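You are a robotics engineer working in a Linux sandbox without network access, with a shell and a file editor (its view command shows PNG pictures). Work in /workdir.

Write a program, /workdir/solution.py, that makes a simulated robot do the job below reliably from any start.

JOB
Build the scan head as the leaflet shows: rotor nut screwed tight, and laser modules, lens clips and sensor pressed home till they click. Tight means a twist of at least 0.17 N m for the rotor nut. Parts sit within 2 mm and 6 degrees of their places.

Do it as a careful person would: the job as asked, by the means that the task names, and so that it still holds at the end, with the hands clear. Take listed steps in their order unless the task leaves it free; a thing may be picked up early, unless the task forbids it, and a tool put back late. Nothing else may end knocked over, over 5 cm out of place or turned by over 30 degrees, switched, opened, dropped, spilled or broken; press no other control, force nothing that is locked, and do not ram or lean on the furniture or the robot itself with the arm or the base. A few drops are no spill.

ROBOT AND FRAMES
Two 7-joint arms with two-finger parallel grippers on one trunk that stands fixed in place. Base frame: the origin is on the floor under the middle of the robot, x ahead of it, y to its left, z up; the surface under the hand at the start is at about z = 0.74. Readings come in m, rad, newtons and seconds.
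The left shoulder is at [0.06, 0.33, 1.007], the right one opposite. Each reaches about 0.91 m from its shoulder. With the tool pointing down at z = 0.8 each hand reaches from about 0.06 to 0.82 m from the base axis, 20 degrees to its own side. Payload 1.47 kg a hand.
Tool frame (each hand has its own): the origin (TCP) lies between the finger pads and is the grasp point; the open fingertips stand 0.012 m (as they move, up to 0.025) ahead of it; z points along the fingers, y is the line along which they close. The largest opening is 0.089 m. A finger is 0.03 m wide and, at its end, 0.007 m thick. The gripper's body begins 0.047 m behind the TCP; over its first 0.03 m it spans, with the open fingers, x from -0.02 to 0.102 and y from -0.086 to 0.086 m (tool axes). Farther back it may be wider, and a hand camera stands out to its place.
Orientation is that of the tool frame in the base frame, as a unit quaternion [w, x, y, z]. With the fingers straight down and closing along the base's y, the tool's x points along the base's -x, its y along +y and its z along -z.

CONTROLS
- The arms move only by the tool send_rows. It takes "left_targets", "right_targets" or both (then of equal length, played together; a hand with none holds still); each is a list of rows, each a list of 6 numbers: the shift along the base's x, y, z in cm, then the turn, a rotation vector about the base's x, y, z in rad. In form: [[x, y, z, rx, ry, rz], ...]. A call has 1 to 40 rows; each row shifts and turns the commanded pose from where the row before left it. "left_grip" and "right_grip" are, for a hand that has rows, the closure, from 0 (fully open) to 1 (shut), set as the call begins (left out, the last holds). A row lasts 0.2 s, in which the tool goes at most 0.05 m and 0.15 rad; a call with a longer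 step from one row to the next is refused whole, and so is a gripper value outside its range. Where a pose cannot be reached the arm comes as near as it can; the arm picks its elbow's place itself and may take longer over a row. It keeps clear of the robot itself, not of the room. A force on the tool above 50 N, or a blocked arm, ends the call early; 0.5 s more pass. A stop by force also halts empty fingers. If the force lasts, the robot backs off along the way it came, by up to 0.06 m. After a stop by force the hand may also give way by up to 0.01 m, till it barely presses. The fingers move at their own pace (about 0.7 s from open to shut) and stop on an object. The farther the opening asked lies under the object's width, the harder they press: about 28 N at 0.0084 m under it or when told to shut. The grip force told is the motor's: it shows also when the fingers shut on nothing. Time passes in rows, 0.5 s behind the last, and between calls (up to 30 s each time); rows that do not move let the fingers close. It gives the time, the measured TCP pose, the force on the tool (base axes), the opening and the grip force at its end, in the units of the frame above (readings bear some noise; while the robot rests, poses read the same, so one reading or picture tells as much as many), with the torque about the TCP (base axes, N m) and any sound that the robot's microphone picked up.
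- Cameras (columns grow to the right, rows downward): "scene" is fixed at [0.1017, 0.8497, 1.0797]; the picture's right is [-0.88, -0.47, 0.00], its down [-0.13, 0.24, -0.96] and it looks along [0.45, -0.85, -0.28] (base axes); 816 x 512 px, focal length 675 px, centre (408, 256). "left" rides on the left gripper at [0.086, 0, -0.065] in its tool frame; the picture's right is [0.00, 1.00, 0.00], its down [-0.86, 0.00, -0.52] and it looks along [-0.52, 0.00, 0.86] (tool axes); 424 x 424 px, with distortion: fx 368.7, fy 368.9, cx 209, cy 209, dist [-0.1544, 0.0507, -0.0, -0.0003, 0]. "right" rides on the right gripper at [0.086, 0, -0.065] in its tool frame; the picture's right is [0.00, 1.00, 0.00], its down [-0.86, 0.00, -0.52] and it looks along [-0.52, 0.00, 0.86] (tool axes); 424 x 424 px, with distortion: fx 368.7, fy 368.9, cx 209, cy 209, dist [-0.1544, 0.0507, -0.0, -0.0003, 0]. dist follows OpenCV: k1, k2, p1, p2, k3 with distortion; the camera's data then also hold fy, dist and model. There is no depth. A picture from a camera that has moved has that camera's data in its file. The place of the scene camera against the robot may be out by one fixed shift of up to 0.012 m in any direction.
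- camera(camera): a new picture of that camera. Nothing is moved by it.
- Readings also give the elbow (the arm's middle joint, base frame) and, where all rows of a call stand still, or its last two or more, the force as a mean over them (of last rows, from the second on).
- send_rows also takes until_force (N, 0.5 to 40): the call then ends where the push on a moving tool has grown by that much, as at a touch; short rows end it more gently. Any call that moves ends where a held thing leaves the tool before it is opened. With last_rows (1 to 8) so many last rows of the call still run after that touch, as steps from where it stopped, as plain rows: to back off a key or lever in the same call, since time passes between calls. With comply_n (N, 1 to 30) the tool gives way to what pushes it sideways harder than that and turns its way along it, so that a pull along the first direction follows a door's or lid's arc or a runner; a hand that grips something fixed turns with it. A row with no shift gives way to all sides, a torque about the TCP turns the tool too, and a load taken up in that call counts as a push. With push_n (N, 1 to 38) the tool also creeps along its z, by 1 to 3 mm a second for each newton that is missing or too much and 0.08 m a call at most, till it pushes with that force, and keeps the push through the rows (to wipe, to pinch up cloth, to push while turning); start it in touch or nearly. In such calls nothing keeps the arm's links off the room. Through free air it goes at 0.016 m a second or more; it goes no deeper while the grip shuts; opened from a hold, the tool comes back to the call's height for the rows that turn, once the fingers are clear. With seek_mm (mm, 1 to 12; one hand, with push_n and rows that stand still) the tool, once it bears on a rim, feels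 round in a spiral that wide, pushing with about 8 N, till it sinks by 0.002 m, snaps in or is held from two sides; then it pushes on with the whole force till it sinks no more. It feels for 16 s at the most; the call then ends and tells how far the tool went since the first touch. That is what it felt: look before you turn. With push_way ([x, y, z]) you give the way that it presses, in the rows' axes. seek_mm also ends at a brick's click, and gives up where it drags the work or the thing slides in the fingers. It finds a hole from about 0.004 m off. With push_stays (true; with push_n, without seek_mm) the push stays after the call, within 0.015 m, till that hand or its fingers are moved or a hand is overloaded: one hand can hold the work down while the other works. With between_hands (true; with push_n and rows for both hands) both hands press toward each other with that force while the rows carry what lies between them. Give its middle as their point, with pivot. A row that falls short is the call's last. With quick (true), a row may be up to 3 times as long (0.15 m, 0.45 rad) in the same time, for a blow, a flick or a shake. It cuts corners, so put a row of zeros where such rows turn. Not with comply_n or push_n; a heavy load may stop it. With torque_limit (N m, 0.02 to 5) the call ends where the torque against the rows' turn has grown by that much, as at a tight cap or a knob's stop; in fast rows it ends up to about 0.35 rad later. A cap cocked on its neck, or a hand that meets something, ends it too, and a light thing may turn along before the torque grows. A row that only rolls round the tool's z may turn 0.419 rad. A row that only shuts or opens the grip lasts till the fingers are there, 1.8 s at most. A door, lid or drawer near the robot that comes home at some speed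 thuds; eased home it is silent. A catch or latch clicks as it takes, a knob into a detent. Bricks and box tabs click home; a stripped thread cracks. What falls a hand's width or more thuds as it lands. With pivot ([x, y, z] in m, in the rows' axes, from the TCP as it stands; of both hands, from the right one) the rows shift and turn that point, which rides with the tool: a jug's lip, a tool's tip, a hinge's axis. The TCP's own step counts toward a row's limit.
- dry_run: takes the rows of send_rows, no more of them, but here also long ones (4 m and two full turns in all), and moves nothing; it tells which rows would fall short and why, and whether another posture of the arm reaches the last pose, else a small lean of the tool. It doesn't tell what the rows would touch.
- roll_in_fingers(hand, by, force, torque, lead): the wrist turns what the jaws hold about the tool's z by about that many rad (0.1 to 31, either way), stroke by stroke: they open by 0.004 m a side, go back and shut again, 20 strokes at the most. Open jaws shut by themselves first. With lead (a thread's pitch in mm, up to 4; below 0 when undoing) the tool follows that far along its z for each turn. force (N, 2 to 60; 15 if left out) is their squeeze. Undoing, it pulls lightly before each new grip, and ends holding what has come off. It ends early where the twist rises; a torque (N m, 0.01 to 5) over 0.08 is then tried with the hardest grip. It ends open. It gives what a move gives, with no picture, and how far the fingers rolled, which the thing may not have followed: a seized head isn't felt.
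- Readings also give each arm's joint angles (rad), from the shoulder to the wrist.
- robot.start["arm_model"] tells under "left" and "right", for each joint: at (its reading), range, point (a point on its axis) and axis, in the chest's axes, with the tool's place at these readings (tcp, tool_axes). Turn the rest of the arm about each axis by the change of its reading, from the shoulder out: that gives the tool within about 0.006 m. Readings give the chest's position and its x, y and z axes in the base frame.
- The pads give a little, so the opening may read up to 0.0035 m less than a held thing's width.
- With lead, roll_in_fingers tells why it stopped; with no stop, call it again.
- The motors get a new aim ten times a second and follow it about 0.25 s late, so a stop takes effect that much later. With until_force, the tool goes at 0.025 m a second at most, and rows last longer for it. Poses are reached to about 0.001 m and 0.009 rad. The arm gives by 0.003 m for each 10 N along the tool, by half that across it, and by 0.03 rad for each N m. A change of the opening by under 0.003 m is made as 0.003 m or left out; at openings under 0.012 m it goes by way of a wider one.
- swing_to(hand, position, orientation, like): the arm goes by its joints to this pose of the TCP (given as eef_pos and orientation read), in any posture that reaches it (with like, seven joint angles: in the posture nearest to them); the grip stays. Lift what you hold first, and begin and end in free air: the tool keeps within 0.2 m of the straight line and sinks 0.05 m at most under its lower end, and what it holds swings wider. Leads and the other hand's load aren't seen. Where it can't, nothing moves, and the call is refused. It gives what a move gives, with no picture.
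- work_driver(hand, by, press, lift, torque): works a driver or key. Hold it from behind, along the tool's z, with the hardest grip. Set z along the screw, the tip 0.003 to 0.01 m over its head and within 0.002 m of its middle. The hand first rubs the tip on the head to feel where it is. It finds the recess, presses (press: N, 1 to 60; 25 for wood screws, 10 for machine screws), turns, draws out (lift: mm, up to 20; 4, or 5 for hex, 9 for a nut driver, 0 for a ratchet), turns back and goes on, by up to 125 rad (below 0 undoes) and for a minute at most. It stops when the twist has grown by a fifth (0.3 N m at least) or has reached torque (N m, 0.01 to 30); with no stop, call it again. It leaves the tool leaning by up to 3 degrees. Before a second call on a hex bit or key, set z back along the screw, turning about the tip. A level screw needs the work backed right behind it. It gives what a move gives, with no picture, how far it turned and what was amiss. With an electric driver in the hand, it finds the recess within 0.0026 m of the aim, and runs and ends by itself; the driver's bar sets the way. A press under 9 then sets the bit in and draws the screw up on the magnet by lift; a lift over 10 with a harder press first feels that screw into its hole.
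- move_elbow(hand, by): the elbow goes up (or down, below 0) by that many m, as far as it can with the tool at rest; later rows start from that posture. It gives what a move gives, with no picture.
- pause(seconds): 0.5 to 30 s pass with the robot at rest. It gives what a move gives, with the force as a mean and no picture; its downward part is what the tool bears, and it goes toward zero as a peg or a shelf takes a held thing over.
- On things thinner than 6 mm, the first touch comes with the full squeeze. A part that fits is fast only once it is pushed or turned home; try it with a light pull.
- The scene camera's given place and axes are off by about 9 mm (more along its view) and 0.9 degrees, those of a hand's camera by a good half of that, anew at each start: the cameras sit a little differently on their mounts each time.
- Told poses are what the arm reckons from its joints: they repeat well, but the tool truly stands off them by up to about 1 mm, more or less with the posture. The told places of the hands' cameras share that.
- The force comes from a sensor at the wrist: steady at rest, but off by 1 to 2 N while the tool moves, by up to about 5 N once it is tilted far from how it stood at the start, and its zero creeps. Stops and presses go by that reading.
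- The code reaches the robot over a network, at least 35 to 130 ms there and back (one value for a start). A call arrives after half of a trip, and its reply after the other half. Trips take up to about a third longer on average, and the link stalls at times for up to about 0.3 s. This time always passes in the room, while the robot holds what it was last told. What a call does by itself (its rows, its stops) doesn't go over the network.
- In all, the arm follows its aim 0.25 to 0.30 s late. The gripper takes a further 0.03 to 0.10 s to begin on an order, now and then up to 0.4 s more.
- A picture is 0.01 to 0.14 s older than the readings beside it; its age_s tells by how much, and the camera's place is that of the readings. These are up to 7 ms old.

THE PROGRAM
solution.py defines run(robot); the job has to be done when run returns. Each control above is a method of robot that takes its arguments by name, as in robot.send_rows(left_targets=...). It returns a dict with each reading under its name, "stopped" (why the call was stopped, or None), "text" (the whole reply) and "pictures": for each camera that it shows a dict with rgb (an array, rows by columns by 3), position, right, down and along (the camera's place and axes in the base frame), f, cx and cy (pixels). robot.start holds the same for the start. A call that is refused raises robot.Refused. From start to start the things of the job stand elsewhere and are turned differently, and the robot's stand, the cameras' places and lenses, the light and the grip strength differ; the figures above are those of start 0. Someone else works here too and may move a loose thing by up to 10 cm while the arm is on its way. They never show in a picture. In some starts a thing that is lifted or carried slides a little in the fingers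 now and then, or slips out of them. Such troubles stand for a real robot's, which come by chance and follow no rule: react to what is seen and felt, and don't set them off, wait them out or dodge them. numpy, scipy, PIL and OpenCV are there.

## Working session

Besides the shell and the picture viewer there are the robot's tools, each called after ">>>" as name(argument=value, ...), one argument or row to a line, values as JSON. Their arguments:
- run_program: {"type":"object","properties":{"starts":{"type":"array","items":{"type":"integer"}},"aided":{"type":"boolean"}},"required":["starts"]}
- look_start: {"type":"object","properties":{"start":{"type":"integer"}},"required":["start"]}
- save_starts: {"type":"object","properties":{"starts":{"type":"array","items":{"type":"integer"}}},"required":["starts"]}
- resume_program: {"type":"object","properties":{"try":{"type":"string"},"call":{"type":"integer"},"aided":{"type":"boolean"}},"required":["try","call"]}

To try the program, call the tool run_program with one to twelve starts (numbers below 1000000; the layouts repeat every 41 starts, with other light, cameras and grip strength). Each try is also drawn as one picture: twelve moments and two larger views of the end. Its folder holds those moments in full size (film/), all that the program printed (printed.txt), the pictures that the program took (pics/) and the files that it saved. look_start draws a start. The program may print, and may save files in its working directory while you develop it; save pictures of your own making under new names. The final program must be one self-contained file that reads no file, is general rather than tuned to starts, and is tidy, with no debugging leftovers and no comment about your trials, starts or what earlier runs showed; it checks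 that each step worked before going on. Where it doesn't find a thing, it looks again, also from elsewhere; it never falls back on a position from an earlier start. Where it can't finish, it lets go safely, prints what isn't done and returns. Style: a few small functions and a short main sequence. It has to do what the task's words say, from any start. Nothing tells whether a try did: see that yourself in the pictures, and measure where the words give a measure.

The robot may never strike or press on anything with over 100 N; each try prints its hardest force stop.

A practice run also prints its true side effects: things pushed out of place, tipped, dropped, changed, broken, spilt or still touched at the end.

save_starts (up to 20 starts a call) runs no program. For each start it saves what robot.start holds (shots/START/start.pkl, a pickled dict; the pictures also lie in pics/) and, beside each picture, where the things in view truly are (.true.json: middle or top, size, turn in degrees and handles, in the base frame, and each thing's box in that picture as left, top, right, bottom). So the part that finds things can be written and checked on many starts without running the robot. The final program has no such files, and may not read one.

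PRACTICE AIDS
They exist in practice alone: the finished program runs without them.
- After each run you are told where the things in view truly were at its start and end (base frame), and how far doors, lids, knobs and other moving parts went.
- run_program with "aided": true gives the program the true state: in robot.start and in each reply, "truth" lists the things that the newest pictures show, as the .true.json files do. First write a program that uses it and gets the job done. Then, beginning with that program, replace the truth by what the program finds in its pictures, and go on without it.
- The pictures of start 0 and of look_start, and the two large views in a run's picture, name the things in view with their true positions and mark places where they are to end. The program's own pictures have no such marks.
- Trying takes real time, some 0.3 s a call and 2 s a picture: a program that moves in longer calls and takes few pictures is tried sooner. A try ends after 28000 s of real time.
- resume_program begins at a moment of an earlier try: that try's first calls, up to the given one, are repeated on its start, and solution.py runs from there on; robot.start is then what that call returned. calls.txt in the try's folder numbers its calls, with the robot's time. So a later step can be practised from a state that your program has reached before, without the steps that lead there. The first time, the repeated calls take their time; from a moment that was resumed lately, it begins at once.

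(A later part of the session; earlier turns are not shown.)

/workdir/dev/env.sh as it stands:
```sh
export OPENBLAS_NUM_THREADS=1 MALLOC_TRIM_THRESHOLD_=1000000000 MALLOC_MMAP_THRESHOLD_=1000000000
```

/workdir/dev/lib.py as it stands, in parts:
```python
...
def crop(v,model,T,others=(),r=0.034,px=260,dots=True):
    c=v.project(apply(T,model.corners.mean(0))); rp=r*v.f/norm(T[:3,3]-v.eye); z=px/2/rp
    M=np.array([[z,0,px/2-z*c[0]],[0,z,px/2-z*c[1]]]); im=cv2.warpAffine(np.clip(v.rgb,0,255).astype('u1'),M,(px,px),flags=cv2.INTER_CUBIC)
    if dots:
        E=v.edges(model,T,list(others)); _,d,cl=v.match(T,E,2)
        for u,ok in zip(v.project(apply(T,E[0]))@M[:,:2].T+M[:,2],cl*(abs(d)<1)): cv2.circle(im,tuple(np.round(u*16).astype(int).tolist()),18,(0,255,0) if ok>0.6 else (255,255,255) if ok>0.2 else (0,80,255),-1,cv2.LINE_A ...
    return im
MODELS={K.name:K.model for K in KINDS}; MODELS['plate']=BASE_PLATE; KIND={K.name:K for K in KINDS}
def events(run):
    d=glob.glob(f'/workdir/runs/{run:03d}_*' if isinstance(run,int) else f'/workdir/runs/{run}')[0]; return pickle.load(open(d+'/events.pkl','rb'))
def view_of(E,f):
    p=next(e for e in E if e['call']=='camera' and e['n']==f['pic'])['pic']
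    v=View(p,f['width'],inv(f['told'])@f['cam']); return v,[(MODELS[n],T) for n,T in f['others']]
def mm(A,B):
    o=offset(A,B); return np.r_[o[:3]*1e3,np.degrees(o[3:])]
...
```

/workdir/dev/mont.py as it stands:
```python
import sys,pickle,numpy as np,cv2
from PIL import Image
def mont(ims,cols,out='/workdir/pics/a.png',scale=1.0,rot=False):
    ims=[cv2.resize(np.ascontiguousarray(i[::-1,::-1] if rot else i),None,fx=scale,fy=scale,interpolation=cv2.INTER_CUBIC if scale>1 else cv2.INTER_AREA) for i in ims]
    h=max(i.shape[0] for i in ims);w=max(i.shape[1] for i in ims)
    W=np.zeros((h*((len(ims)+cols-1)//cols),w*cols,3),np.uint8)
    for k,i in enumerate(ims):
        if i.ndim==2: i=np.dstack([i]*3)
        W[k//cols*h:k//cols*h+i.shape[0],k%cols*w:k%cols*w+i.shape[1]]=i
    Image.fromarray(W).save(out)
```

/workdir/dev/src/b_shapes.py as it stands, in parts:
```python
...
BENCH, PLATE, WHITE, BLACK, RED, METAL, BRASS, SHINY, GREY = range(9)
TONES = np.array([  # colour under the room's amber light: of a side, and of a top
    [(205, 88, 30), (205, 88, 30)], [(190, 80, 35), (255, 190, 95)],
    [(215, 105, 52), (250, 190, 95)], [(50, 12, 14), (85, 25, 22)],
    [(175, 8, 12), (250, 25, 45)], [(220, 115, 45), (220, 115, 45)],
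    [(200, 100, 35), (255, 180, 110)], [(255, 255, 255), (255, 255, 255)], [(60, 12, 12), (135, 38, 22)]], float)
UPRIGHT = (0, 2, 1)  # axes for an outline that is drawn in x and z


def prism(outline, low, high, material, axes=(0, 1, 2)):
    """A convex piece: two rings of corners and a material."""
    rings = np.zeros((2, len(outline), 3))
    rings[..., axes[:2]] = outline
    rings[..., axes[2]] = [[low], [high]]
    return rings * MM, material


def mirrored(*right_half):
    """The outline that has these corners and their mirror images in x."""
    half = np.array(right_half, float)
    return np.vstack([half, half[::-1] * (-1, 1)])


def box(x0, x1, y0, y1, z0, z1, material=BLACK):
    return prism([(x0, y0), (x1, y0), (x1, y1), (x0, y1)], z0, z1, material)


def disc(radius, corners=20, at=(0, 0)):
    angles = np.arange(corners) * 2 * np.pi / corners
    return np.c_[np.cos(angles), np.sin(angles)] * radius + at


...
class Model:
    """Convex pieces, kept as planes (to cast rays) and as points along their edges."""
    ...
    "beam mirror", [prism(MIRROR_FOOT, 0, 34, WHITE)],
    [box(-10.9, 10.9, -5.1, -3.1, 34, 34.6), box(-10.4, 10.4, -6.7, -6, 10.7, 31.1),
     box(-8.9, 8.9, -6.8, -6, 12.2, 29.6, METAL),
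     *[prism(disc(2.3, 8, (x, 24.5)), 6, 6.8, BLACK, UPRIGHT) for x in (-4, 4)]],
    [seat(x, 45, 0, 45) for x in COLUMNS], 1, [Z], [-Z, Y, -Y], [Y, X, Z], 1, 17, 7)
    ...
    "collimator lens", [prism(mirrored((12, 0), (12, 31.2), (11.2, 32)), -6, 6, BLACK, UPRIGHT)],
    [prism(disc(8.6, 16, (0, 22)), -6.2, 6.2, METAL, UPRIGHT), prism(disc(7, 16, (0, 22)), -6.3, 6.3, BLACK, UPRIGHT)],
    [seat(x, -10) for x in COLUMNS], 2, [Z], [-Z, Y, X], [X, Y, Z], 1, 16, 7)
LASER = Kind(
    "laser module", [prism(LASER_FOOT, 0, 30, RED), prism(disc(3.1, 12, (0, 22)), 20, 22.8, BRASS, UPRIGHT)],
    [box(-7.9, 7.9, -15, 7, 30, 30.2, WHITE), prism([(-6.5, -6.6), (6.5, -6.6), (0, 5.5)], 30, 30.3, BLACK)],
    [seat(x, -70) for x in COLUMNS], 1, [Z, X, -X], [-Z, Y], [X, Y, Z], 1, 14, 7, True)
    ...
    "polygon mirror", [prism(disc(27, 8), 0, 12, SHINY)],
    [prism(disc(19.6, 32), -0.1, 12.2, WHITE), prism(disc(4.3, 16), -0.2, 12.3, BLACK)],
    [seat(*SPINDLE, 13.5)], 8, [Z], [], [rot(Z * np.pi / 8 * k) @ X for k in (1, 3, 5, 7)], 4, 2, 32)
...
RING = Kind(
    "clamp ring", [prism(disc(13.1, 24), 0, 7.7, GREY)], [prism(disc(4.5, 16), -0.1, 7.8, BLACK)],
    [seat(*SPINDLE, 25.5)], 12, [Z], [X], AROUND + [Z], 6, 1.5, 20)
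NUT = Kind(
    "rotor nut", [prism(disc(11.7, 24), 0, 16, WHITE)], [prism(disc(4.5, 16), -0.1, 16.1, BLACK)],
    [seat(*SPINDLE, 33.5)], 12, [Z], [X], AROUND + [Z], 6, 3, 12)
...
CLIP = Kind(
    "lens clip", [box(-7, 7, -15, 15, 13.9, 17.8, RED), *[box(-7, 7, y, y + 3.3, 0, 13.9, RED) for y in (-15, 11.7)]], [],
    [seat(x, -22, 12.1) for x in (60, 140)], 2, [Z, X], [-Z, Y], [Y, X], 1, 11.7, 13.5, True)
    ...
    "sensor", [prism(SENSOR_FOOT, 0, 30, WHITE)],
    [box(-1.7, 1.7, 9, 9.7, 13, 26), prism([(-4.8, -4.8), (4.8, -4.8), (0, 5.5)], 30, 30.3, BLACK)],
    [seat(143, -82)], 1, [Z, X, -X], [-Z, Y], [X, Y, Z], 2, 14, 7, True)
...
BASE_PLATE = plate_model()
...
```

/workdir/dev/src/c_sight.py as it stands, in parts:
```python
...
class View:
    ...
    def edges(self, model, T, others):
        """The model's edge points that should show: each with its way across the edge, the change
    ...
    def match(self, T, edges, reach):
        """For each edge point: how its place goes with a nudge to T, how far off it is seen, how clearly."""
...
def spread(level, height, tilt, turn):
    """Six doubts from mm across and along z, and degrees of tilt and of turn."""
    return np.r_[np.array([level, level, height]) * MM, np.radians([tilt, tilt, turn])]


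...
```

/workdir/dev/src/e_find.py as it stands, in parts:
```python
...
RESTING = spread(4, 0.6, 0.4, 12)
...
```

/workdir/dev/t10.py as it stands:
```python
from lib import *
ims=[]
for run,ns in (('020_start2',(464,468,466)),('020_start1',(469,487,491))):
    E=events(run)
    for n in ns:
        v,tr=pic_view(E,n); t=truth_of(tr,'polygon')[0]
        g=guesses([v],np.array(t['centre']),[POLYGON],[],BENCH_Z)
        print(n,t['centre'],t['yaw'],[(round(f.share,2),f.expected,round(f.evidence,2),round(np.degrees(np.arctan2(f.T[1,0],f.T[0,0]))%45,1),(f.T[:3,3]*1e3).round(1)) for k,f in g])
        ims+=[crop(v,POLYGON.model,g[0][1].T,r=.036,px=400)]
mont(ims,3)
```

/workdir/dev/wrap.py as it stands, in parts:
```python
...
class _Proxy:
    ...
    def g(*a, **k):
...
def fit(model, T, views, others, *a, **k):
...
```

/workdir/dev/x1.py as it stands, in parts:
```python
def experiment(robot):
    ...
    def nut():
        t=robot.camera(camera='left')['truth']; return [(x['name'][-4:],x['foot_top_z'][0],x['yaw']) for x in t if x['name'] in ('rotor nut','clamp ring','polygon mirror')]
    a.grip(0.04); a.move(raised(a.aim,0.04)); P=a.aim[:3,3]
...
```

View /workdir/pics/a.png

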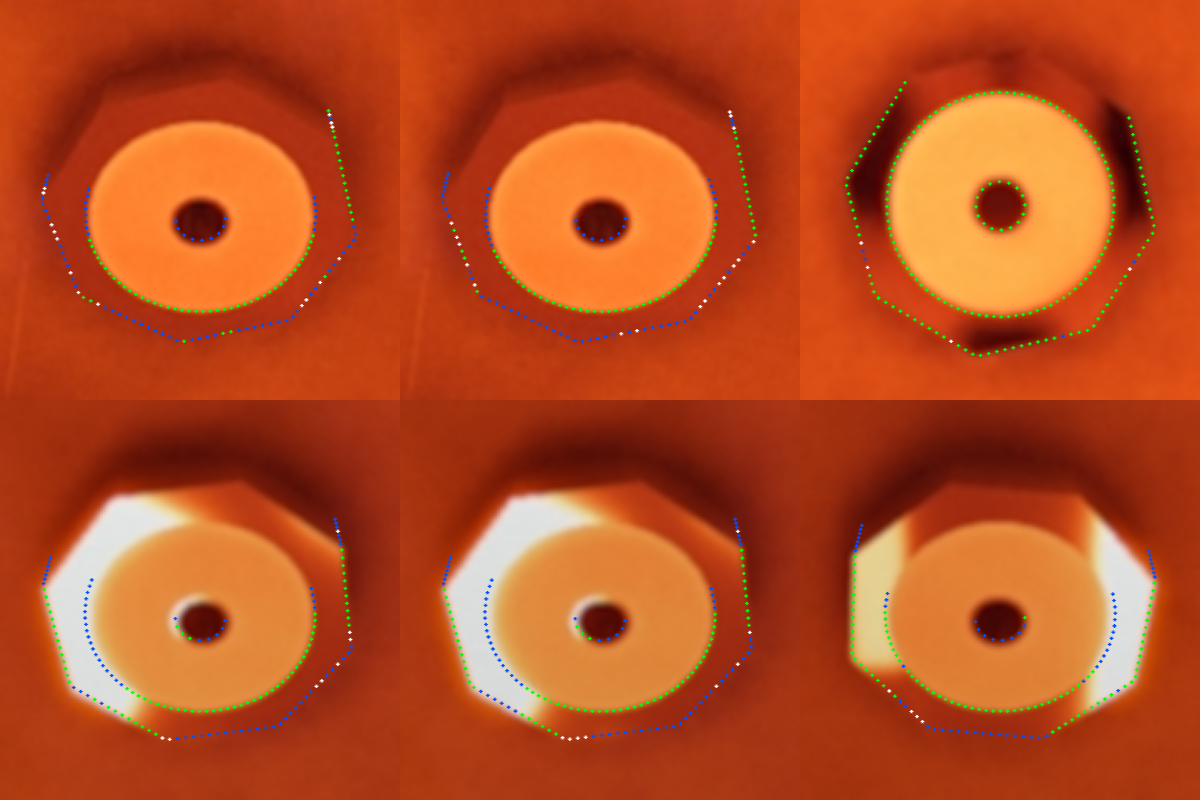

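```bash
cd /workdir/runs/020_start1; sed -n '1,30p;66,100p;150,175p' log.txt | grep -v "grip'\|see_load" | cut -c1-230; echo; grep -h "push_n\|fit\[put_in" log.txt ../020_start2/log.txt | head -60 | sed 's/F=.*since the first touch//; s/{.*}//' | cut -c1-150
```

```text
 fit[calibrate] pic#4 share=0.99/1659 moved=[-0.74 -1.82 -2.81  0.67  0.6  -0.18] 
 fit[calibrate] pic#6 share=0.98/1652 moved=[-2.13  1.21  2.75  0.1   0.03 -0.03] 
 fit[calibrate] pic#8 share=0.99/1618 moved=[ 1.08  3.64 -0.19  0.26  0.04  0.05] 
 fit[calibrate] pic#10 share=0.99/1880 moved=[ 0.18  0.72  0.15  0.14 -0.02 -0.03] 
 fit[calibrate] pic#23 share=0.95/1356 moved=[-2.32 -1.29  5.98  0.58  0.33  0.75] 
 fit[calibrate] pic#26 share=0.97/1683 moved=[ 4.35  3.31 -0.11  0.22 -0.43 -0.14] 
 fit[calibrate] pic#28 share=0.98/1379 moved=[-0.18  0.52  0.07  0.05 -0.06  0.03] 
 fit[calibrate] pic#30 share=0.98/1224 moved=[ 0.23  0.08 -0.34  0.06 -0.06 -0.03] 
 found [4, 5, 4, 1, 1, 1, 1, 2, 1]
 state kept at call 38
 > install ['beam mirror'] n=38 real=51 cpu=30
  > inspect ['beam mirror'] n=38 real=51 cpu=30
   #42 send l 1 {'until_force': 8} t=88 p=[453.8 112.3 855.1] F=[0.3 0.2 0.1] M=[-0.03  0.06  0.  ] w=88.8  
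  > next_step ['beam mirror'] n=43 real=60 cpu=33
   step ('left', 'lean', 0, 0, 'w', 0.012, 'place', 0, 0.21, 'at [447.48 101.43 756.98] up [ 0. -0.  1.] to [595.51  14.71 753.73]')
  > pick ['left', 'beam mirror'] n=43 real=61 cpu=33
   fit[pick] pic#46 share=0.83/69 moved=[ 0.41 -0.71 -0.18 -0.01 -0.09  0.16] truth-prior=[ 0.52 -1.43  0.02] tilt=0 yaw=153.0
   #47 send l 2 {'until_force': 5} t=98 p=[447.6 100.3 783. ] F=[ 0.2  0.3 -0.2] M=[-0.04  0.04  0.  ] w=22.3  
  > put_in ['left'] n=51 real=65 cpu=34
   #54 send l 1 {'until_force': 8} t=106 p=[595.8  15.1 813. ] F=[0.6 0.1 0. ] M=[-0.02  0.11  0.  ] w=12.0  
   fit[line_up] pic#55 share=0.91/654 moved=[-1.57  1.38 -0.35 -0.01  0.23 -0.13] 
   #56 send l 7 {'until_force': 4} t=109 p=[594.4  15.6 802. ] F=[0.1 0.3 0.3] M=[-0.03  0.07  0.  ] w=12.0 STOP the force on the tool changed by as much as was asked 
   #57 send l 1 {'push_n': 8, 'seek_mm': 3} t=118 p=[594.7  16.  797.1] F=[0.2 0.4 0.8] M=[-0.05  0.07 -0.01] w=12.0 STOP it sank and bears again, or is held from two sides the left tool went since the first touch: [0.0005, 0.0005
   fit[put_in] pic#60 share=0.99/87 moved=[ 0.2   0.   -0.36  0.03 -0.23  0.66] truth-prior=[ 0.69 -0.98  0.82] tilt=0 yaw=-44.0
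   #94 send l 7 {'until_force': 4} t=168 p=[594.7 -84.8 796.4] F=[ 1.5 -2.   2.2] M=[-0.07  0.02 -0.01] w=12.0  
   fit[put_in] pic#97 share=0.97/69 moved=[-0.46  0.27  0.56  0.17  0.05  0.08] truth-prior=[ 1.02 -0.92  1.21] tilt=0 yaw=-45.0
  state kept at call 97
 > install ['beam mirror'] n=97 real=103 cpu=42
  > inspect ['beam mirror'] n=97 real=103 cpu=42
  > next_step ['beam mirror'] n=100 real=109 cpu=47
   step ('left', 'lean', 0, 0, 'w', 0.012, 'place', 3, 0.42, 'at [375.39 171.81 756.82] up [0. 0. 1.] to [ 595.46 -135.29  753.64]')
  > pick ['left', 'beam mirror'] n=100 real=110 cpu=47
   fit[pick] pic#103 share=0.73/80 moved=[ 0.04 -0.09 -0.01 -0.03 -0.    0.05] truth-prior=[ 0.61 -0.81  0.18] tilt=0 yaw=-20.0
   #104 send l 2 {'until_force': 5} t=183 p=[375.3 171.5 782.7] F=[ 0.  -0.1  0.2] M=[ 0.01  0.01 -0.01] w=22.1  
  > put_in ['left'] n=108 real=114 cpu=48
   TROUBLE put_in there is no free way
  > set_down ['left'] n=108 real=117 cpu=51
   #111 send l 1 {'until_force': 8} t=192 p=[397.7 192.1 822.7] F=[ 0.3 -0.1  0.2] M=[0.01 0.05 0.  ] w=12.0  
   #113 send l 8 {'until_force': 3} t=195 p=[397.6 192.2 782.6] F=[0.2 0.2 0.8] M=[-0.04  0.   -0.01] w=12.0 STOP the force on the tool changed by as much as was asked 
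  > inspect ['beam mirror'] n=115 real=123 cpu=51
  > next_step ['beam mirror'] n=117 real=131 cpu=58
   step ('right', 'lean', 0, 0, 'w', 0.012, 'place', 3, 0.42, 'at [397.53 192.45 756.85] up [ 0. -0.  1.] to [ 595.46 -135.29  753.64]')
  > pick ['right', 'beam mirror'] n=117 real=131 cpu=58
   fit[pick] pic#125 share=0.93/72 moved=[ 1.03 -0.88 -0.09 -0.01  0.01 -0.01] truth-prior=[ 0.47 -0.45  0.15] tilt=0 yaw=-27.0
   #126 send r 2 {'until_force': 5} t=222 p=[398.8 191.3 782.4] F=[0.  0.1 0.1] M=[-0.03  0.   -0.01] w=21.6  
  > put_in ['right'] n=130 real=141 cpu=59
   #133 send r 2 {'until_force': 8} t=231 p=[ 595.8 -135.5  812.5] F=[-0.1  0.1 -0.3] M=[-0.03 -0.01 -0.01] w=12.0  
  > put_in ['right'] n=186 real=208 cpu=88
   #193 send r 1 {'until_force': 8} t=343 p=[539.8 -35.5 810.4] F=[ 0.3  0.1 -0.5] M=[-0.01  0.06  0.  ] w=23.9  
   fit[line_up] pic#194 share=0.92/794 moved=[-0.2   0.11  0.43  0.    0.02  0.  ] 
   #195 send r 7 {'until_force': 4} t=345 p=[541.2 -35.4 795.3] F=[2.6 1.  0.9] M=[ 0.02 -0.05  0.  ] w=23.9  
   fit[put_in] pic#198 share=0.90/67 moved=[ 1.78 -0.14  0.99  0.12 -1.25 -0.12] truth-prior=[-0.29  0.17 -0.1 ] tilt=0 yaw=-90.0
  state kept at call 198
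 > install ['collimator lens'] n=198 real=218 cpu=88
  > inspect ['collimator lens'] n=198 real=218 cpu=88
   LOSE collimator lens [ 344.28 -158.74  755.97]
  > inspect ['collimator lens'] n=200 real=220 cpu=89
  > next_step ['collimator lens'] n=202 real=224 cpu=93
   step ('left', 'lean', 0, 0, 'w', 0.024, 'place', 0, 0.2, 'at [412.95  56.8  756.04] up [-0.  0.  1.] to [540.51  14.73 753.7 ]')
  > pick ['left', 'collimator lens'] n=202 real=224 cpu=93
   #208 send l 3 {'until_force': 8} t=371 p=[413.2  57.  816.4] F=[-0.1  0.3  0.4] M=[-0.05 -0.02 -0.02] w=34.0  
   fit[pick] pic#209 share=0.77/105 moved=[-1.06  2.11  0.01  0.05  0.    0.23] truth-prior=[ 0.05  0.2  -0.04] tilt=0 yaw=10.0
   #210 send l 2 {'until_force': 5} t=374 p=[411.5  59.4 780.2] F=[-0.4  0.5  0.2] M=[-0.08 -0.05 -0.02] w=34.0  
  > put_in ['left'] n=214 real=233 cpu=94
   #217 send l 1 {'until_force': 8} t=381 p=[540.1  14.5 810.9] F=[-0.4  0.3  0.2] M=[-0.04 -0.05 -0.02] w=23.9  

   #57 send l 1  t=118 p=[594.7  16.  797.1] : [0.0005, 0.0005, -0.0047]
   fit[put_in] pic#60 share=0.99/87 moved=[ 0.2   0.   -0.36  0.03 -0.23  0.66] truth-prior=[ 0.69 -0.98  0.82] tilt=0 yaw=-44.0
   fit[put_in] pic#79 share=0.96/67 moved=[ 0.02  0.24  0.47 -0.29 -0.57 -0.17] truth-prior=[ 1.12 -0.67  1.12] tilt=0 yaw=-45.0
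   fit[put_in] pic#97 share=0.97/69 moved=[-0.46  0.27  0.56  0.17  0.05  0.08] truth-prior=[ 1.02 -0.92  1.21] tilt=0 yaw=-45.0
   fit[put_in] pic#138 share=0.97/80 moved=[-0.35  0.03  0.09 -0.07  0.05  0.53] truth-prior=[-0.48  0.44  0.35] tilt=0 yaw=-45.0
   fit[put_in] pic#156 share=0.85/67 moved=[ 1.93 -0.32  1.23  0.18 -1.16  0.06] truth-prior=[-0.18  0.07  0.18] tilt=0 yaw=-90.0
   fit[put_in] pic#198 share=0.90/67 moved=[ 1.78 -0.14  0.99  0.12 -1.25 -0.12] truth-prior=[-0.29  0.17 -0.1 ] tilt=0 yaw=-90.0
   fit[put_in] pic#222 share=0.89/69 moved=[ 2.35 -0.46  1.7  -0.15 -1.56 -0.22] truth-prior=[ 0.76 -0.94  0.68] tilt=0 yaw=-90.0
   #256 send l 1  t=450 p=[541.7 -84.9 795.4] : [0.0013, -0.0007, -0.0047]
   fit[put_in] pic#259 share=0.83/65 moved=[ 2.07 -0.01  1.64  0.22 -0.43  0.29] truth-prior=[ 0.81 -0.86  0.96] tilt=0 yaw=90.0
   #297 send l 1  t=522 p=[482.4  15.8 794. ] : [0.0004, -0.0003, -0.0053] | heard: snap
   fit[put_in] pic#300 share=0.82/181 moved=[ 0.52 -0.19  0.84 -0.15  0.32  0.11] truth-prior=[ 1.38 -1.01  0.96] tilt=0 yaw=-90.0
   #363 send l 1  t=670 p=[481.  -32.9 793.5] : [-0.0002, 0.0013, -0.0052] | heard: snap
   fit[put_in] pic#366 share=0.80/177 moved=[-0.02  0.07  0.27 -1.17 -0.07 -0.53] truth-prior=[0.49 0.06 0.83] tilt=2 yaw=-90.0
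   #404 send l 1  t=763 p=[480.7 -84.  793.5] : [0.0001, 0.0005, -0.0056] | heard: snap
   fit[put_in] pic#407 share=0.81/164 moved=[ 1.53 -0.    0.78 -0.54 -4.91 -0.02] truth-prior=[ 1.43 -0.97  0.68] tilt=0 yaw=-90.0
   #462 send l 1  t=876 p=[ 481.  -133.8  793.6] : [0.0003, 0.0003, -0.0056] | heard: snap
   fit[put_in] pic#465 share=0.82/178 moved=[ 0.54 -0.23  0.41 -0.63 -0.59 -0.27] truth-prior=[ 1.07 -0.99  0.86] tilt=0 yaw=-90.0
   fit[put_in] pic#508 share=0.63/179 moved=[ 0.42 -0.02  0.92  0.13  0.4  -0.07] truth-prior=[-0.39  0.18  0.91] tilt=0 yaw=-45.0
   #525 send r 1  t=1056 p=[ 613.7 -224.6  805.9] : [0.0008, 0.0002, -0.0004]
   fit[put_in] pic#528 share=0.75/70 moved=[ 0.63  0.11  0.36  0.14  0.04 -0.33] truth-prior=[-0.56  0.42  1.02] tilt=0 yaw=87.0
   fit[put_in] pic#551 share=0.70/47 moved=[ 0.01  0.41 -0.39 -0.08 -0.61  0.55] truth-prior=[-0.42  0.47  0.83] tilt=0 yaw=-1.0
   fit[put_in] pic#570 share=0.94/102 moved=[ 0.64 -0.35  0.03 -0.07 -0.36  0.02] truth-prior=[0.25 0.69 0.57] tilt=0 yaw=-90.0
   #630 send l 1  t=1390 p=[ 527.6 -179.8  801.8] : [0.0001, -0.0006, -0.0111] | heard: snap
   fit[put_in] pic#633 share=0.93/77 moved=[-0.05 -1.04 -1.14  0.32  0.69 -0.41] 
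   #701 send r 1  t=1524 p=[ 527.3 -261.8  801.6] : [-0.0008, -0.0008, -0.0012] | heard: snap
   fit[put_in] pic#704 share=1.00/73 moved=[-0.01 -0.17 -0.9   0.72  0.56 -0.62] 
   #741 send r 1  t=1615 p=[ 467.3 -263.3  793.3] : [-0.0012, -0.0005, -0.0011] | heard: snap
   fit[put_in] pic#744 share=0.94/115 moved=[-0.01  0.1  -0.67 -0.1  -0.65  0.45] 
   #75 send l 1  t=135 p=[594.6  65.7 796.2] : [-0.0007, 0.001, -0.0051]
   fit[put_in] pic#78 share=1.00/77 moved=[-0.08  0.27  0.44 -0.17 -0.56  0.16] truth-prior=[-0.18  0.47  0.94] tilt=0 yaw=-45.0
   #94 send l 1  t=160 p=[594.1 115.5 796.7] : [-0.0005, 0.0005, -0.005]
   fit[put_in] pic#97 share=0.94/79 moved=[-0.18  0.01  0.3  -0.06 -0.51 -0.18] truth-prior=[0.03 0.2  0.96] tilt=0 yaw=-45.0
   #130 send l 1  t=224 p=[593.3  15.5 796.2] : [-0.0016, 0.0007, -0.0047]
   fit[put_in] pic#133 share=0.97/71 moved=[-0.44 -0.09  0.03 -0.29 -0.62 -0.14] truth-prior=[-0.18  0.25  0.96] tilt=0 yaw=-45.0
   fit[put_in] pic#151 share=0.94/62 moved=[-0.33  0.04 -0.34  0.31  0.08  0.24] truth-prior=[ 0.6  -0.41  1.  ] tilt=0 yaw=-45.0
   fit[put_in] pic#188 share=0.83/69 moved=[ 1.54  0.41  1.06  0.11 -1.07 -0.07] truth-prior=[ 0.36 -0.19  0.77] tilt=0 yaw=90.0
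   fit[put_in] pic#206 share=0.76/68 moved=[ 1.93  0.44  1.22  0.23 -0.86  0.06] truth-prior=[ 0.48 -0.35  0.83] tilt=0 yaw=-90.0
   fit[put_in] pic#224 share=0.80/70 moved=[ 1.37  0.67  1.06  0.44 -1.05 -0.11] truth-prior=[ 0.52 -0.08  0.98] tilt=0 yaw=-90.0
   #241 send l 1  t=387 p=[540.  -34.4 795.1] : [-0.0004, 0.0004, -0.0052]
   fit[put_in] pic#244 share=0.91/67 moved=[-2.1  -0.09  2.   -0.28  1.57  0.1 ] truth-prior=[-0.25  0.03  0.79] tilt=0 yaw=-90.0
   #281 send l 1  t=452 p=[482.1 115.3 793.5] : [0.0003, 0.0002, -0.0056] | heard: snap
   fit[put_in] pic#284 share=0.83/167 moved=[ 0.38 -0.23  0.26 -0.27 -0.53  0.17] truth-prior=[ 0.03 -0.36  0.84] tilt=0 yaw=-90.0
   #355 send l 1  t=593 p=[484.   64.8 794.7] : [0.0013, -0.0004, -0.0049] | heard: snap
   fit[put_in] pic#358 share=0.86/160 moved=[ 0.14  0.25  1.3   0.43  1.39 -0.64] truth-prior=[ 0.79 -0.13  2.08] tilt=2 yaw=-91.0
   #395 send l 1  t=683 p=[480.6  16.6 794.1] : [-0.0003, 0.0015, -0.0051] | heard: snap
   fit[put_in] pic#398 share=0.87/166 moved=[ 0.27  0.14  0.57 -2.21 -0.73  0.63] truth-prior=[0.05 0.84 1.13] tilt=2 yaw=-90.0
   #455 send l 1  t=799 p=[480.4 -35.1 792.8] : [0.0, 0.0002, -0.0055] | heard: snap
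   fit[put_in] pic#458 share=0.86/169 moved=[ 0.07 -0.04 -0.24  0.28  0.15 -0.1 ] truth-prior=[ 1.08 -0.09  0.9 ] tilt=0 yaw=-90.0
```

```bash
cd /workdir/dev; . ./env.sh; cat > t11.py <<'E'
from lib import *
ims=[]
for run,ns in (('020_start2',(188,244,284)),('020_start1',(156,222,407))):
    E=events(run)
    for n in ns:
        f=next(e for e in E if e['call']=='fit' and e['pic']==n and e['caller']=='put_in')
        v,o=view_of(E,f); m=MODELS[f['model']]
        ims+=[crop(v,m,f['T0'],o,r=.026,px=420)]
mont(ims,3)
E
python t11.py
```

```text
(no output)
```

View /workdir/pics/a.png

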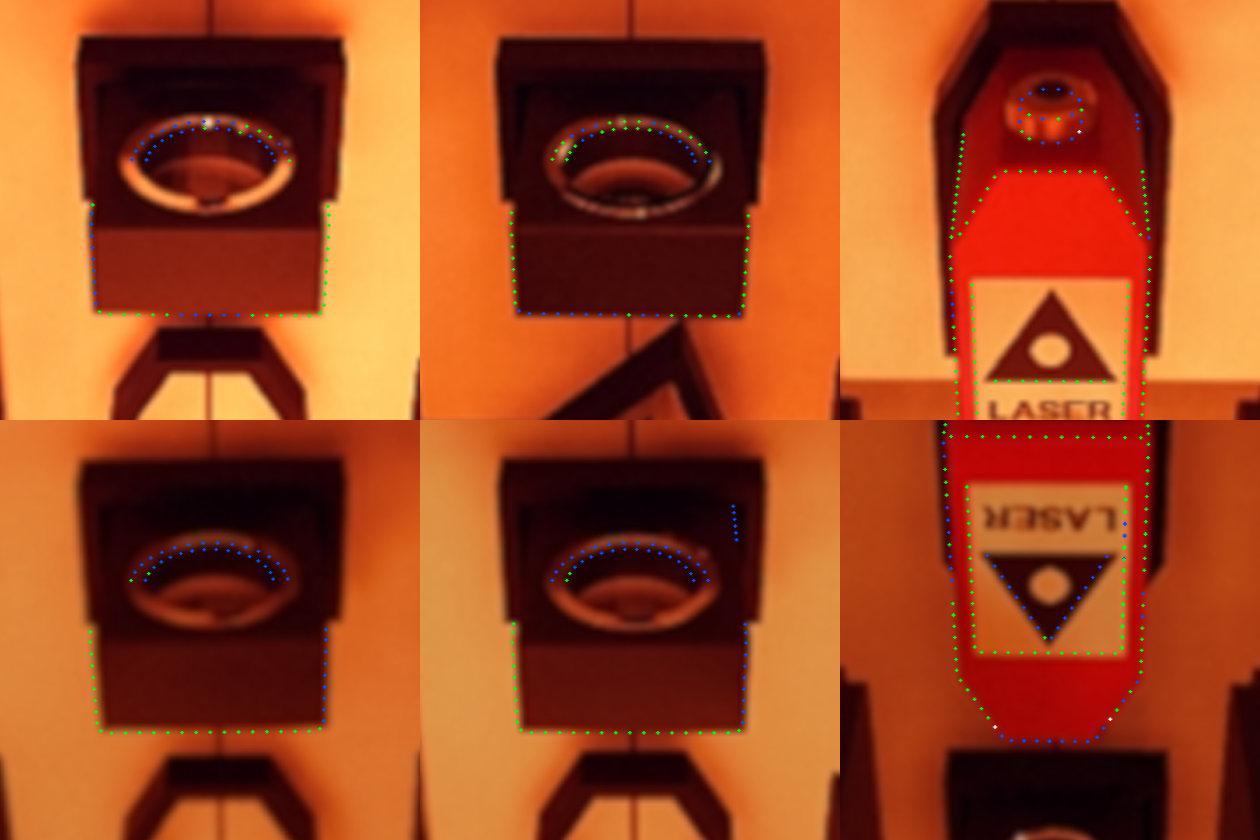

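```bash
cd /workdir/runs; ls -l --time-style=full-iso 020_start1 020_start2 | head -30; ls -ld --time-style=full-iso 019* ; ls -l --time-style=full-iso ../solution.py; ls 020_start1/pics | head -3; ls -l --time-style=full-iso 020_start1/pics | sed -n '2p;$p'; ls -l --time-style=full-iso 020_start2/pics | sed -n '2p;$p'; cat 020_start1/printed.txt | tail -30; df -h /workdir | tail -1; du -sh 020_start1; nproc; free -g | head -2
```

```text
020_start1:
total 115124
-rw-r--r-- 1 agent agent     15620 1970-01-01 00:00:00.000000000 +0000 calls.txt
-rw-r--r-- 1 agent agent 115953811 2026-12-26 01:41:37.104733079 +0000 events.pkl
drwxr-xr-x 2 agent agent      4096 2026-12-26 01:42:08.900733079 +0000 film
-rw-r--r-- 1 agent agent   1598998 1970-01-01 00:00:00.000000000 +0000 film.png
-rw-r--r-- 1 agent agent     64377 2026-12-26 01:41:36.656733079 +0000 log.txt
drwxr-xr-x 2 agent agent     20480 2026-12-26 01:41:34.884733079 +0000 pics
-rw-r--r-- 1 agent agent        45 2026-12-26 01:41:36.656733079 +0000 printed.txt
-rw-r--r-- 1 agent agent     64139 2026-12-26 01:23:07.762307779 +0000 solution.py
-rw-r--r-- 1 agent agent    144066 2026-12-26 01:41:36.672733079 +0000 states.pkl

020_start2:
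total 90316
-rw-r--r-- 1 agent agent    10691 1970-01-01 00:00:00.000000000 +0000 calls.txt
-rw-r--r-- 1 agent agent 90675554 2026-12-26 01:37:52.168733079 +0000 events.pkl
drwxr-xr-x 2 agent agent     4096 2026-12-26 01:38:09.324733079 +0000 film
-rw-r--r-- 1 agent agent  1564836 1970-01-01 00:00:00.000000000 +0000 film.png
-rw-r--r-- 1 agent agent    44326 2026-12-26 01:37:51.144733079 +0000 log.txt
drwxr-xr-x 2 agent agent    12288 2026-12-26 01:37:40.876072308 +0000 pics
-rw-r--r-- 1 agent agent      145 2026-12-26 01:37:51.144733079 +0000 printed.txt
-rw-r--r-- 1 agent agent    64139 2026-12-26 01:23:07.788984949 +0000 solution.py
-rw-r--r-- 1 agent agent    86221 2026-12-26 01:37:51.148733079 +0000 states.pkl
drwxr-xr-x 4 agent agent 4096 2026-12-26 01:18:45.520733079 +0000 019_start0
-rw-r--r-- 1 agent agent 64139 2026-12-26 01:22:40.564733079 +0000 ../solution.py
000_left.json
000_left.png
000_right.json
-rw-r--r-- 1 agent agent    268 1970-01-01 00:00:00.000000000 +0000 000_left.json
-rw-r--r-- 1 agent agent 186125 1970-01-01 00:00:00.000000000 +0000 802_right.png
-rw-r--r-- 1 agent agent    272 1970-01-01 00:00:00.000000000 +0000 000_left.json
-rw-r--r-- 1 agent agent 230575 1970-01-01 00:00:00.000000000 +0000 576_right.png
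seated [4, 4, 4, 1, 1, 1, 1, 2, 1] real 1107
/dev/vda        252G  2.3G   79G   3% /
157M	020_start1
2
               total        used        free      shared  buff/cache   available
Mem:               3           0           3           0           0           3
```

```bash
cd /workdir/runs; grep -h -B12 -A3 "slipped\|thud\|leaves\|left the" 01[5-9]*/log.txt | grep -v "see_load" | cut -c1-220 | head -70; grep -l "" 01[5-9]*/calls.txt | head -1 | xargs head -5
```

```text
1 9.6 s swing_to
2 12.6 s swing_to
3 15.4 s swing_to
4 18.1 s swing_to
5 20.8 s swing_to
```

```bash
cd /workdir/dev; . ./env.sh; cat > refine.py <<'E'
from lib import *
F=0.004
def mirror(p):
    return [prism(mirrored((p['a'], -6), (p['b'], 6)), 0, p['h'], WHITE), box(-p['sx'], p['sx'], p['s0'], p['s1'], p['h'], p['h']+p['sh']), box(-p['fx'], p['fx'], -6-p['fd'], -6, p['f0'], p['f1']),
     box(-p['fx']+p['fw'], p['fx']-p['fw'], -6-p['fd']-F, -6, p['f0']+p['fw'], p['f1']-p['fw'], METAL), *[prism(disc(p['dr'], 8, (x, p['dz'])), 6, 6+p['dd'], BLACK, UPRIGHT) for x in (-p['dx'], p['dx'])]]
def coll(p):
    d=6+p['p']
    return [prism(mirrored((p['a'], 0), (p['a'], p['h']-.8), (p['a']-.8, p['h'])), -6, 6, BLACK, UPRIGHT), *[prism(disc(p['r'], 16, (0, p['z'])), s*6, s*d, METAL, UPRIGHT) for s in (-1,1)], prism(disc(p['q'], 16, (0, p['z'])), -d-F, d+F, BLACK, UPRIGHT)]
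def laser(p):
    h=p['h']
    return [prism(mirrored((p['a'], -p['b']), (p['a'], p['c']), (p['n'], 20)), 0, h, RED), prism(disc(p['r'], 12, (0, p['z'])), 20, p['e'], BRASS, UPRIGHT), box(-p['lx'], p['lx'], p['l0'], p['l1'], 29, h+F, WHITE), prism([(-p['tx'], p['t0']), (p['tx'], p['t0']), (0, p['t1'])], 29, h+2*F, BLACK)]
def poly(p):
    return [prism(disc(p['R'], 8), 0, p['h'], SHINY), prism(disc(p['r'], 32), -F, p['h']+F, WHITE), prism(disc(p['q'], 16), -2*F, p['h']+2*F, BLACK)]
def ring(p): return [prism(disc(p['R'], 24), 0, p['h'], GREY), prism(disc(p['q'], 16), -F, p['h']+F, BLACK)]
def nut(p): return [prism(disc(p['R'], 24), 0, p['h'], WHITE), prism(disc(p['q'], 16), -F, p['h']+F, BLACK)]
def clip(p): return [box(-p['a'], p['a'], -p['b'], p['b'], p['u'], p['h'], RED), *[box(-p['a'], p['a'], s*p['i'], s*p['b'], 0, p['u'], RED) for s in (-1,1)]]
def sensor(p):
    h=p['h']
    return [prism(mirrored((p['a'], -9), (p['a'], p['c']), (p['n'], 9)), 0, h, WHITE), box(-p['wx'], p['wx'], 9, 9+p['wd'], p['w0'], p['w1']), prism([(-p['tx'], p['t0']), (p['tx'], p['t0']), (0, p['t1'])], 29, h+F, BLACK)]
SPEC={'beam mirror':(mirror,dict(a=14,b=8,h=34,sx=10.9,s0=-5.1,s1=-3.1,sh=.6,fx=10.4,fd=.7,f0=10.7,f1=31.1,fw=1.5,dr=2.3,dz=24.5,dd=.8,dx=4)),
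'collimator lens':(coll,dict(a=12,h=32,p=.8,r=8.5,q=7,z=22)),
'laser module':(laser,dict(a=10,b=20,c=10.5,n=5,h=30,r=3.3,z=22,e=22.8,lx=7.9,l0=-15,l1=7,tx=6.6,t0=-6.8,t1=5.5)),
'polygon mirror':(poly,dict(R=27,h=12,r=19.6,q=4.3)),'clamp ring':(ring,dict(R=13.1,h=7.7,q=4.5)),'rotor nut':(nut,dict(R=11.7,h=16,q=4.5)),
'lens clip':(clip,dict(a=7,b=15,u=13.9,h=17.8,i=11.7)),'sensor':(sensor,dict(a=9,c=3,n=3,h=30,wx=1.7,wd=.7,w0=13,w1=26,tx=4.8,t0=-4.8,t1=5.5))}
TONES[SHINY,0]=(140,140,255)
data={k:[] for k in SPEC}
for run in sys.argv[2].split(','):
    E=events(run)
    for f in E:
        if f['call']=='fit' and f['caller'] in('pick','put_in') and f['model'] in SPEC and f['model'][:4] in sys.argv[1]:
            v,o=view_of(E,f); o=[(m,T) for m,T in o if m is BASE_PLATE or norm(T[:3,3]-f['T'][:3,3])<0.07]
            data[f['model']].append((v,o,f['T0'] if f['caller']=='put_in' else f['T'],spread(.5,.4,.6,.8) if f['caller']=='put_in' else RESTING))
for name,(build,p) in SPEC.items():
    D=data[name]
    if not D: continue
    def score(p,full=False):
        m=Model(build(p)); tot=[];sh=[];mv=[]
        for v,o,T,sp in D:
            f=fit(m,T,[v],o,sp,(3,2,2)); _,d,c=v.match(f.T,v.edges(m,f.T,o),2); tot.append((c*np.exp(-(d/0.6)**2)).mean()); sh.append(f.share); mv.append(mm(f.T,T))
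        return (np.mean(tot),np.round(sh,2),np.std(mv,0)) if full else np.mean(tot)
    print(name,len(D),score(p,True),flush=True); best=score(p)
    for step in (.4,.2):
        for k in p:
            for s in (step,-step):
                moved_=False
                for _ in range(3):
                    q={**p,k:round(p[k]+s,2)}
                    if k in('sh','fd','dd','p','wd') and q[k]<0.1: break
                    sc=score(q)
                    if sc>best+0.002: p,best,moved_=q,sc,True
                    else: break
                if moved_: break
    print(p,score(p,True),flush=True)
E
(timeout 560 python refine.py "beam,coll,clam,roto" 020_start1,020_start2,015_start0 > /tmp/r1.txt 2>&1 &) ; timeout 560 python refine.py "lase,poly,lens,sens" 020_start1,020_start2,015_start0 > /tmp/r2.txt 2>&1; cat /tmp/r1.txt /tmp/r2.txt
```

```text
beam mirror 19 (np.float64(0.7329781951630114), array([0.82, 0.99, 0.91, 0.96, 0.93, 0.98, 0.73, 0.93, 0.98, 0.94, 0.82, 1.  , 0.82, 0.97, 0.73, 0.84, 0.97, 0.98, 1.  ]), array([0.12, 0.1 , 0.11, 0.08, 0.12, 0.15]))
{'a': 14, 'b': 8, 'h': 33.8, 'sx': 10.9, 's0': -4.9, 's1': -2.7, 'sh': 0.6, 'fx': 10.8, 'fd': 0.3, 'f0': 10.7, 'f1': 31.1, 'fw': 1.5, 'dr': 2.3, 'dz': 24.5, 'dd': 0.6, 'dx': 4} (np.float64(0.7840689788821726), array([0.94, 1.  , 0.99, 0.95, 1.  , 0.98, 0.77, 0.98, 0.99, 0.98, 0.87, 0.99, 0.89, 0.98, 0.79, 0.95, 1.  , 0.94, 1.  ]), array([0.18, 0.2 , 0.15, 0.08, 0.18, 0.33]))
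collimator lens 19 (np.float64(0.6064823347970405), array([0.74, 0.76, 0.85, 0.77, 0.78, 0.73, 0.73, 0.81, 0.78, 0.74, 1.  , 0.76, 0.78, 0.73, 0.76, 0.73, 0.78, 0.79, 0.75]), array([0.18, 0.18, 0.13, 0.09, 0.08, 0.13]))
{'a': 12, 'h': 32.4, 'p': 0.6, 'r': 8.3, 'q': 8.2, 'z': 22} (np.float64(0.8873694781879933), array([0.99, 0.96, 0.99, 0.99, 0.95, 0.99, 0.83, 1.  , 1.  , 0.77, 1.  , 1.  , 1.  , 1.  , 1.  , 1.  , 1.  , 1.  , 0.97]), array([0.22, 0.22, 0.2 , 0.1 , 0.1 , 0.1 ]))
clamp ring 2 (np.float64(0.5530056076386188), array([0.63, 0.63]), array([0.26, 0.01, 0.13, 0.02, 0.01, 0.04]))
{'R': 13.1, 'h': 7.3, 'q': 4.1} (np.float64(0.6156083517278694), array([0.62, 0.66]), array([0.35, 0.16, 0.12, 0.05, 0.01, 0.17]))
rotor nut 2 (np.float64(0.5734683873033132), array([1. , 0.5]), array([0.11, 0.1 , 0.04, 0.02, 0.07, 2.59]))
{'R': 11.7, 'h': 16.4, 'q': 4.5} (np.float64(0.5805718672340667), array([0.98, 0.49]), array([0.11, 0.09, 0.05, 0.01, 0.08, 2.44]))
laser module 37 (np.float64(0.5509657333527405), array([0.78, 0.61, 0.79, 0.73, 0.87, 0.68, 0.81, 0.77, 0.56, 0.82, 0.54, 0.7 , 0.63, 0.8 , 0.86, 0.58, 0.77, 0.86, 0.78, 0.62, 0.8 , 0.83, 0.65, 0.85, 0.78, 0.77, 0.7 , 0.8 ,
       0.87, 0.7 , 0.77, 0.84, 0.69, 0.79, 0.86, 0.65, 0.72]), array([0.15, 0.17, 0.2 , 0.21, 0.18, 0.19]))
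{'a': 10, 'b': 20, 'c': 10.5, 'n': 5, 'h': 29.6, 'r': 2.9, 'z': 21.6, 'e': 22.8, 'lx': 7.9, 'l0': -15.2, 'l1': 6.6, 'tx': 7.4, 't0': -7.2, 't1': 5.7} (np.float64(0.6482994780065637), array([0.81, 0.7 , 0.87, 0.75, 0.92, 0.75, 0.87, 0.87, 0.61, 0.84, 0.56, 0.83, 0.66, 0.87, 0.88, 0.67, 0.9 , 0.88, 0.79, 0.71, 0.89, 0.83, 0.74, 0.9 , 0.8 , 0.77, 0.78, 0.89,
       0.89, 0.75, 0.84, 0.86, 0.76, 0.86, 0.88, 0.76, 0.83]), array([0.35, 0.22, 0.21, 0.23, 0.24, 0.41]))
polygon mirror 2 (np.float64(0.48025043544905155), array([0.6 , 0.66]), array([0.12, 0.01, 0.34, 0.07, 0.2 , 0.15]))
{'R': 27.8, 'h': 11.4, 'r': 19.4, 'q': 4.7} (np.float64(0.673816740713943), array([0.79, 0.86]), array([0.97, 0.49, 0.55, 0.01, 0.5 , 0.12]))
lens clip 8 (np.float64(0.5547173488863717), array([0.6 , 0.92, 0.59, 0.95, 0.81, 0.77, 0.65, 0.87]), array([0.16, 0.16, 0.15, 0.12, 0.09, 0.08]))
{'a': 6.8, 'b': 14.8, 'u': 14.5, 'h': 17.8, 'i': 11.7} (np.float64(0.7114990009930802), array([0.81, 0.95, 0.69, 0.95, 0.83, 0.96, 0.66, 0.96]), array([0.15, 0.19, 0.2 , 0.08, 0.07, 0.16]))
sensor 3 (np.float64(0.5983867355522254), array([0.88, 0.71, 0.88]), array([0.05, 0.1 , 0.05, 0.15, 0.09, 0.43]))
{'a': 9, 'c': 3, 'n': 3, 'h': 29.2, 'wx': 2.1, 'wd': 0.1, 'w0': 12.2, 'w1': 25.6, 'tx': 5.0, 't0': -5.4, 't1': 5.9} (np.float64(0.8293787549731751), array([1.  , 0.93, 0.99]), array([0.52, 0.48, 0.08, 0.07, 0.1 , 0.28]))
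```

```bash
cd /workdir/dev; . ./env.sh; python - <<'E'
import re
s=open('src/b_shapes.py').read()
def rep(a,b):
    global s
    assert s.count(a)==1,a
    s=s.replace(a,b)
rep("[(255, 255, 255), (255, 255, 255)]","[(140, 140, 255), (255, 255, 255)]")
rep("UPRIGHT = (0, 2, 1)  # axes for an outline that is drawn in x and z\n","UPRIGHT = (0, 2, 1)  # axes for an outline that is drawn in x and z\nINK = 0.004          # mm that a flat mark stands out\n")
rep("""[box(-10.9, 10.9, -5.1, -3.1, 34, 34.6), box(-10.4, 10.4, -6.7, -6, 10.7, 31.1),
     box(-8.9, 8.9, -6.8, -6, 12.2, 29.6, METAL),
     *[prism(disc(2.3, 8, (x, 24.5)), 6, 6.8, BLACK, UPRIGHT) for x in (-4, 4)]],""","""[box(-10.9, 10.9, -5, -2.8, 34, 34.5), box(-10.7, 10.7, -6.4, -6, 10.7, 31.1),
     box(-9.2, 9.2, -6.4 - INK, -6, 12.2, 29.6, METAL),
     *[prism(disc(2.3, 8, (x, 24.5)), 6, 6.6, BLACK, UPRIGHT) for x in (-4, 4)]],""")
rep("""[prism(disc(8.6, 16, (0, 22)), -6.2, 6.2, METAL, UPRIGHT), prism(disc(7, 16, (0, 22)), -6.3, 6.3, BLACK, UPRIGHT)],""",
"""[prism(disc(8.5, 16, (0, 22)), side * 6, side * 6.6, METAL, UPRIGHT) for side in (-1, 1)],""")
rep("""prism(disc(3.1, 12, (0, 22)), 20, 22.8, BRASS, UPRIGHT)],
    [box(-7.9, 7.9, -15, 7, 30, 30.2, WHITE), prism([(-6.5, -6.6), (6.5, -6.6), (0, 5.5)], 30, 30.3, BLACK)],""",
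"""prism(disc(3, 12, (0, 22)), 20, 22.8, BRASS, UPRIGHT)],
    [box(-7.9, 7.9, -15.1, 6.8, 29, 30 + INK, WHITE), prism([(-7.2, -7), (7.2, -7), (0, 5.8)], 29, 30 + 2 * INK, BLACK)],""")
rep("[prism(disc(19.6, 32), -0.1, 12.2, WHITE), prism(disc(4.3, 16), -0.2, 12.3, BLACK)]","[prism(disc(19.5, 32), -INK, 12 + INK, WHITE), prism(disc(4.5, 16), -2 * INK, 12 + 2 * INK, BLACK)]")
rep("[prism(disc(4.5, 16), -0.1, 7.8, BLACK)]","[prism(disc(4.4, 16), -INK, 7.7 + INK, BLACK)]")
rep("[prism(disc(4.5, 16), -0.1, 16.1, BLACK)]","[prism(disc(4.5, 16), -INK, 16 + INK, BLACK)]")
rep("[box(-7, 7, -15, 15, 13.9, 17.8, RED), *[box(-7, 7, y, y + 3.3, 0, 13.9, RED) for y in (-15, 11.7)]]","[box(-6.9, 6.9, -14.9, 14.9, 14.3, 17.8, RED), *[box(-6.9, 6.9, s * 11.7, s * 14.9, 0, 14.3, RED) for s in (-1, 1)]]")
rep("[box(-1.7, 1.7, 9, 9.7, 13, 26), prism([(-4.8, -4.8), (4.8, -4.8), (0, 5.5)], 30, 30.3, BLACK)]","[box(-1.9, 1.9, 9, 9.3, 12.8, 26), prism([(-4.9, -5), (4.9, -5), (0, 5.7)], 29, 30 + INK, BLACK)]")
open('src/b_shapes.py','w').write(s)
E
python t10.py; cat > t12.py <<'E'
from lib import *
R={}
for run in sys.argv[1].split(','):
    E=events(run)
    for f in E:
        if f['call']=='fit' and f['caller'] in('pick','put_in') and f['model']!='plate':
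            v,o=view_of(E,f); g=fit(MODELS[f['model']],f['T0'],[v],o,*f['args'])
            R.setdefault((f['model'],f['caller']),[]).append((f['share'],g.share,*mm(g.T,f['T0'])))
for k,r in sorted(R.items()):
    r=np.array(r); print(k,len(r),'old',r[:,0].mean().round(2),r[:,0].min().round(2),'new',r[:,1].mean().round(2),r[:,1].min().round(2),'rms',np.sqrt((r[:,2:]**2).mean(0)),'z',r[:,4].mean().round(2))
E
python t12.py 020_start1,020_start2
```

```text
464 [0.444, -0.25, 0.746] 6.0 [(np.float64(0.57), 229, np.float64(2.5), np.float64(6.0), array([ 444.7, -250.5,  739.2]))]
468 [0.444, -0.25, 0.746] 6.0 [(np.float64(0.59), 229, np.float64(2.81), np.float64(6.0), array([ 444.6, -250.7,  739. ]))]
466 [0.444, -0.25, 0.746] 6.0 [(np.float64(0.96), 196, np.float64(7.86), np.float64(6.4), array([ 445.1, -249.6,  739.7]))]
469 [0.415, -0.387, 0.746] 61.0 [(np.float64(0.64), 232, np.float64(3.63), np.float64(15.3), array([ 415.4, -387.6,  739.7]))]
487 [0.415, -0.387, 0.746] 61.0 [(np.float64(0.61), 233, np.float64(3.21), np.float64(15.5), array([ 415.3, -387.8,  739.7]))]
491 [0.415, -0.387, 0.746] 61.0 [(np.float64(0.66), 233, np.float64(3.91), np.float64(15.9), array([ 414.7, -388.1,  739.8]))]
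('beam mirror', 'pick') 11 old 0.85 0.71 new 0.9 0.73 rms [0.57 1.23 0.2  0.05 0.08 0.27] z -0.14
('beam mirror', 'put_in') 8 old 0.97 0.94 new 0.97 0.94 rms [0.32 0.14 0.45 0.18 0.49 0.39] z 0.34
('clamp ring', 'pick') 1 old 0.68 0.68 new 0.64 0.64 rms [0.48 0.21 0.04 0.02 0.01 1.52] z 0.04
('clamp ring', 'put_in') 1 old 0.75 0.75 new 0.75 0.75 rms [0.69 0.12 0.29 0.18 0.09 0.36] z 0.29
('collimator lens', 'pick') 11 old 0.79 0.68 new 0.86 0.81 rms [0.59 1.12 0.25 0.05 0.04 0.37] z -0.02
('collimator lens', 'put_in') 8 old 0.85 0.76 new 0.88 0.86 rms [1.25 0.28 1.16 0.13 0.58 0.13] z 1.13
('laser module', 'pick') 20 old 0.73 0.53 new 0.75 0.53 rms [0.66 0.7  0.37 0.11 0.17 0.45] z -0.18
('laser module', 'put_in') 8 old 0.83 0.8 new 0.85 0.79 rms [0.35 0.18 0.64 0.96 0.64 0.38] z 0.48
('lens clip', 'pick') 6 old 0.71 0.59 new 0.79 0.59 rms [0.45 0.73 0.35 0.05 0.09 0.33] z -0.3
('lens clip', 'put_in') 2 old 0.96 0.93 new 0.93 0.92 rms [0.05 0.44 0.29 0.19 0.71 0.59] z -0.27
('long scan lens', 'pick') 1 old 0.83 0.83 new 0.83 0.83 rms [0.1  0.3  0.07 0.02 0.   0.08] z -0.07
('long scan lens', 'put_in') 1 old 0.94 0.94 new 0.94 0.94 rms [0.64 0.35 0.03 0.07 0.36 0.02] z 0.03
('polygon mirror', 'pick') 1 old 0.56 0.56 new 0.63 0.63 rms [0.4  1.25 0.5  0.14 0.01 0.21] z -0.5
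('polygon mirror', 'put_in') 1 old 0.63 0.63 new 0.67 0.67 rms [0.41 0.03 0.91 0.06 0.19 0.03] z 0.91
('rotor nut', 'pick') 1 old 1.0 1.0 new 1.0 1.0 rms [0.29 0.07 0.08 0.04 0.04 3.3 ] z -0.08
('rotor nut', 'put_in') 1 old 0.7 0.7 new 0.76 0.76 rms [0.18 0.   0.14 0.16 0.67 0.15] z 0.14
('sensor', 'pick') 2 old 0.82 0.76 new 0.94 0.9 rms [0.45 0.57 0.18 0.22 0.17 1.09] z -0.18
('sensor', 'put_in') 1 old 0.94 0.94 new 0.99 0.99 rms [0.12 0.14 0.71 0.01 0.51 0.15] z -0.71
```

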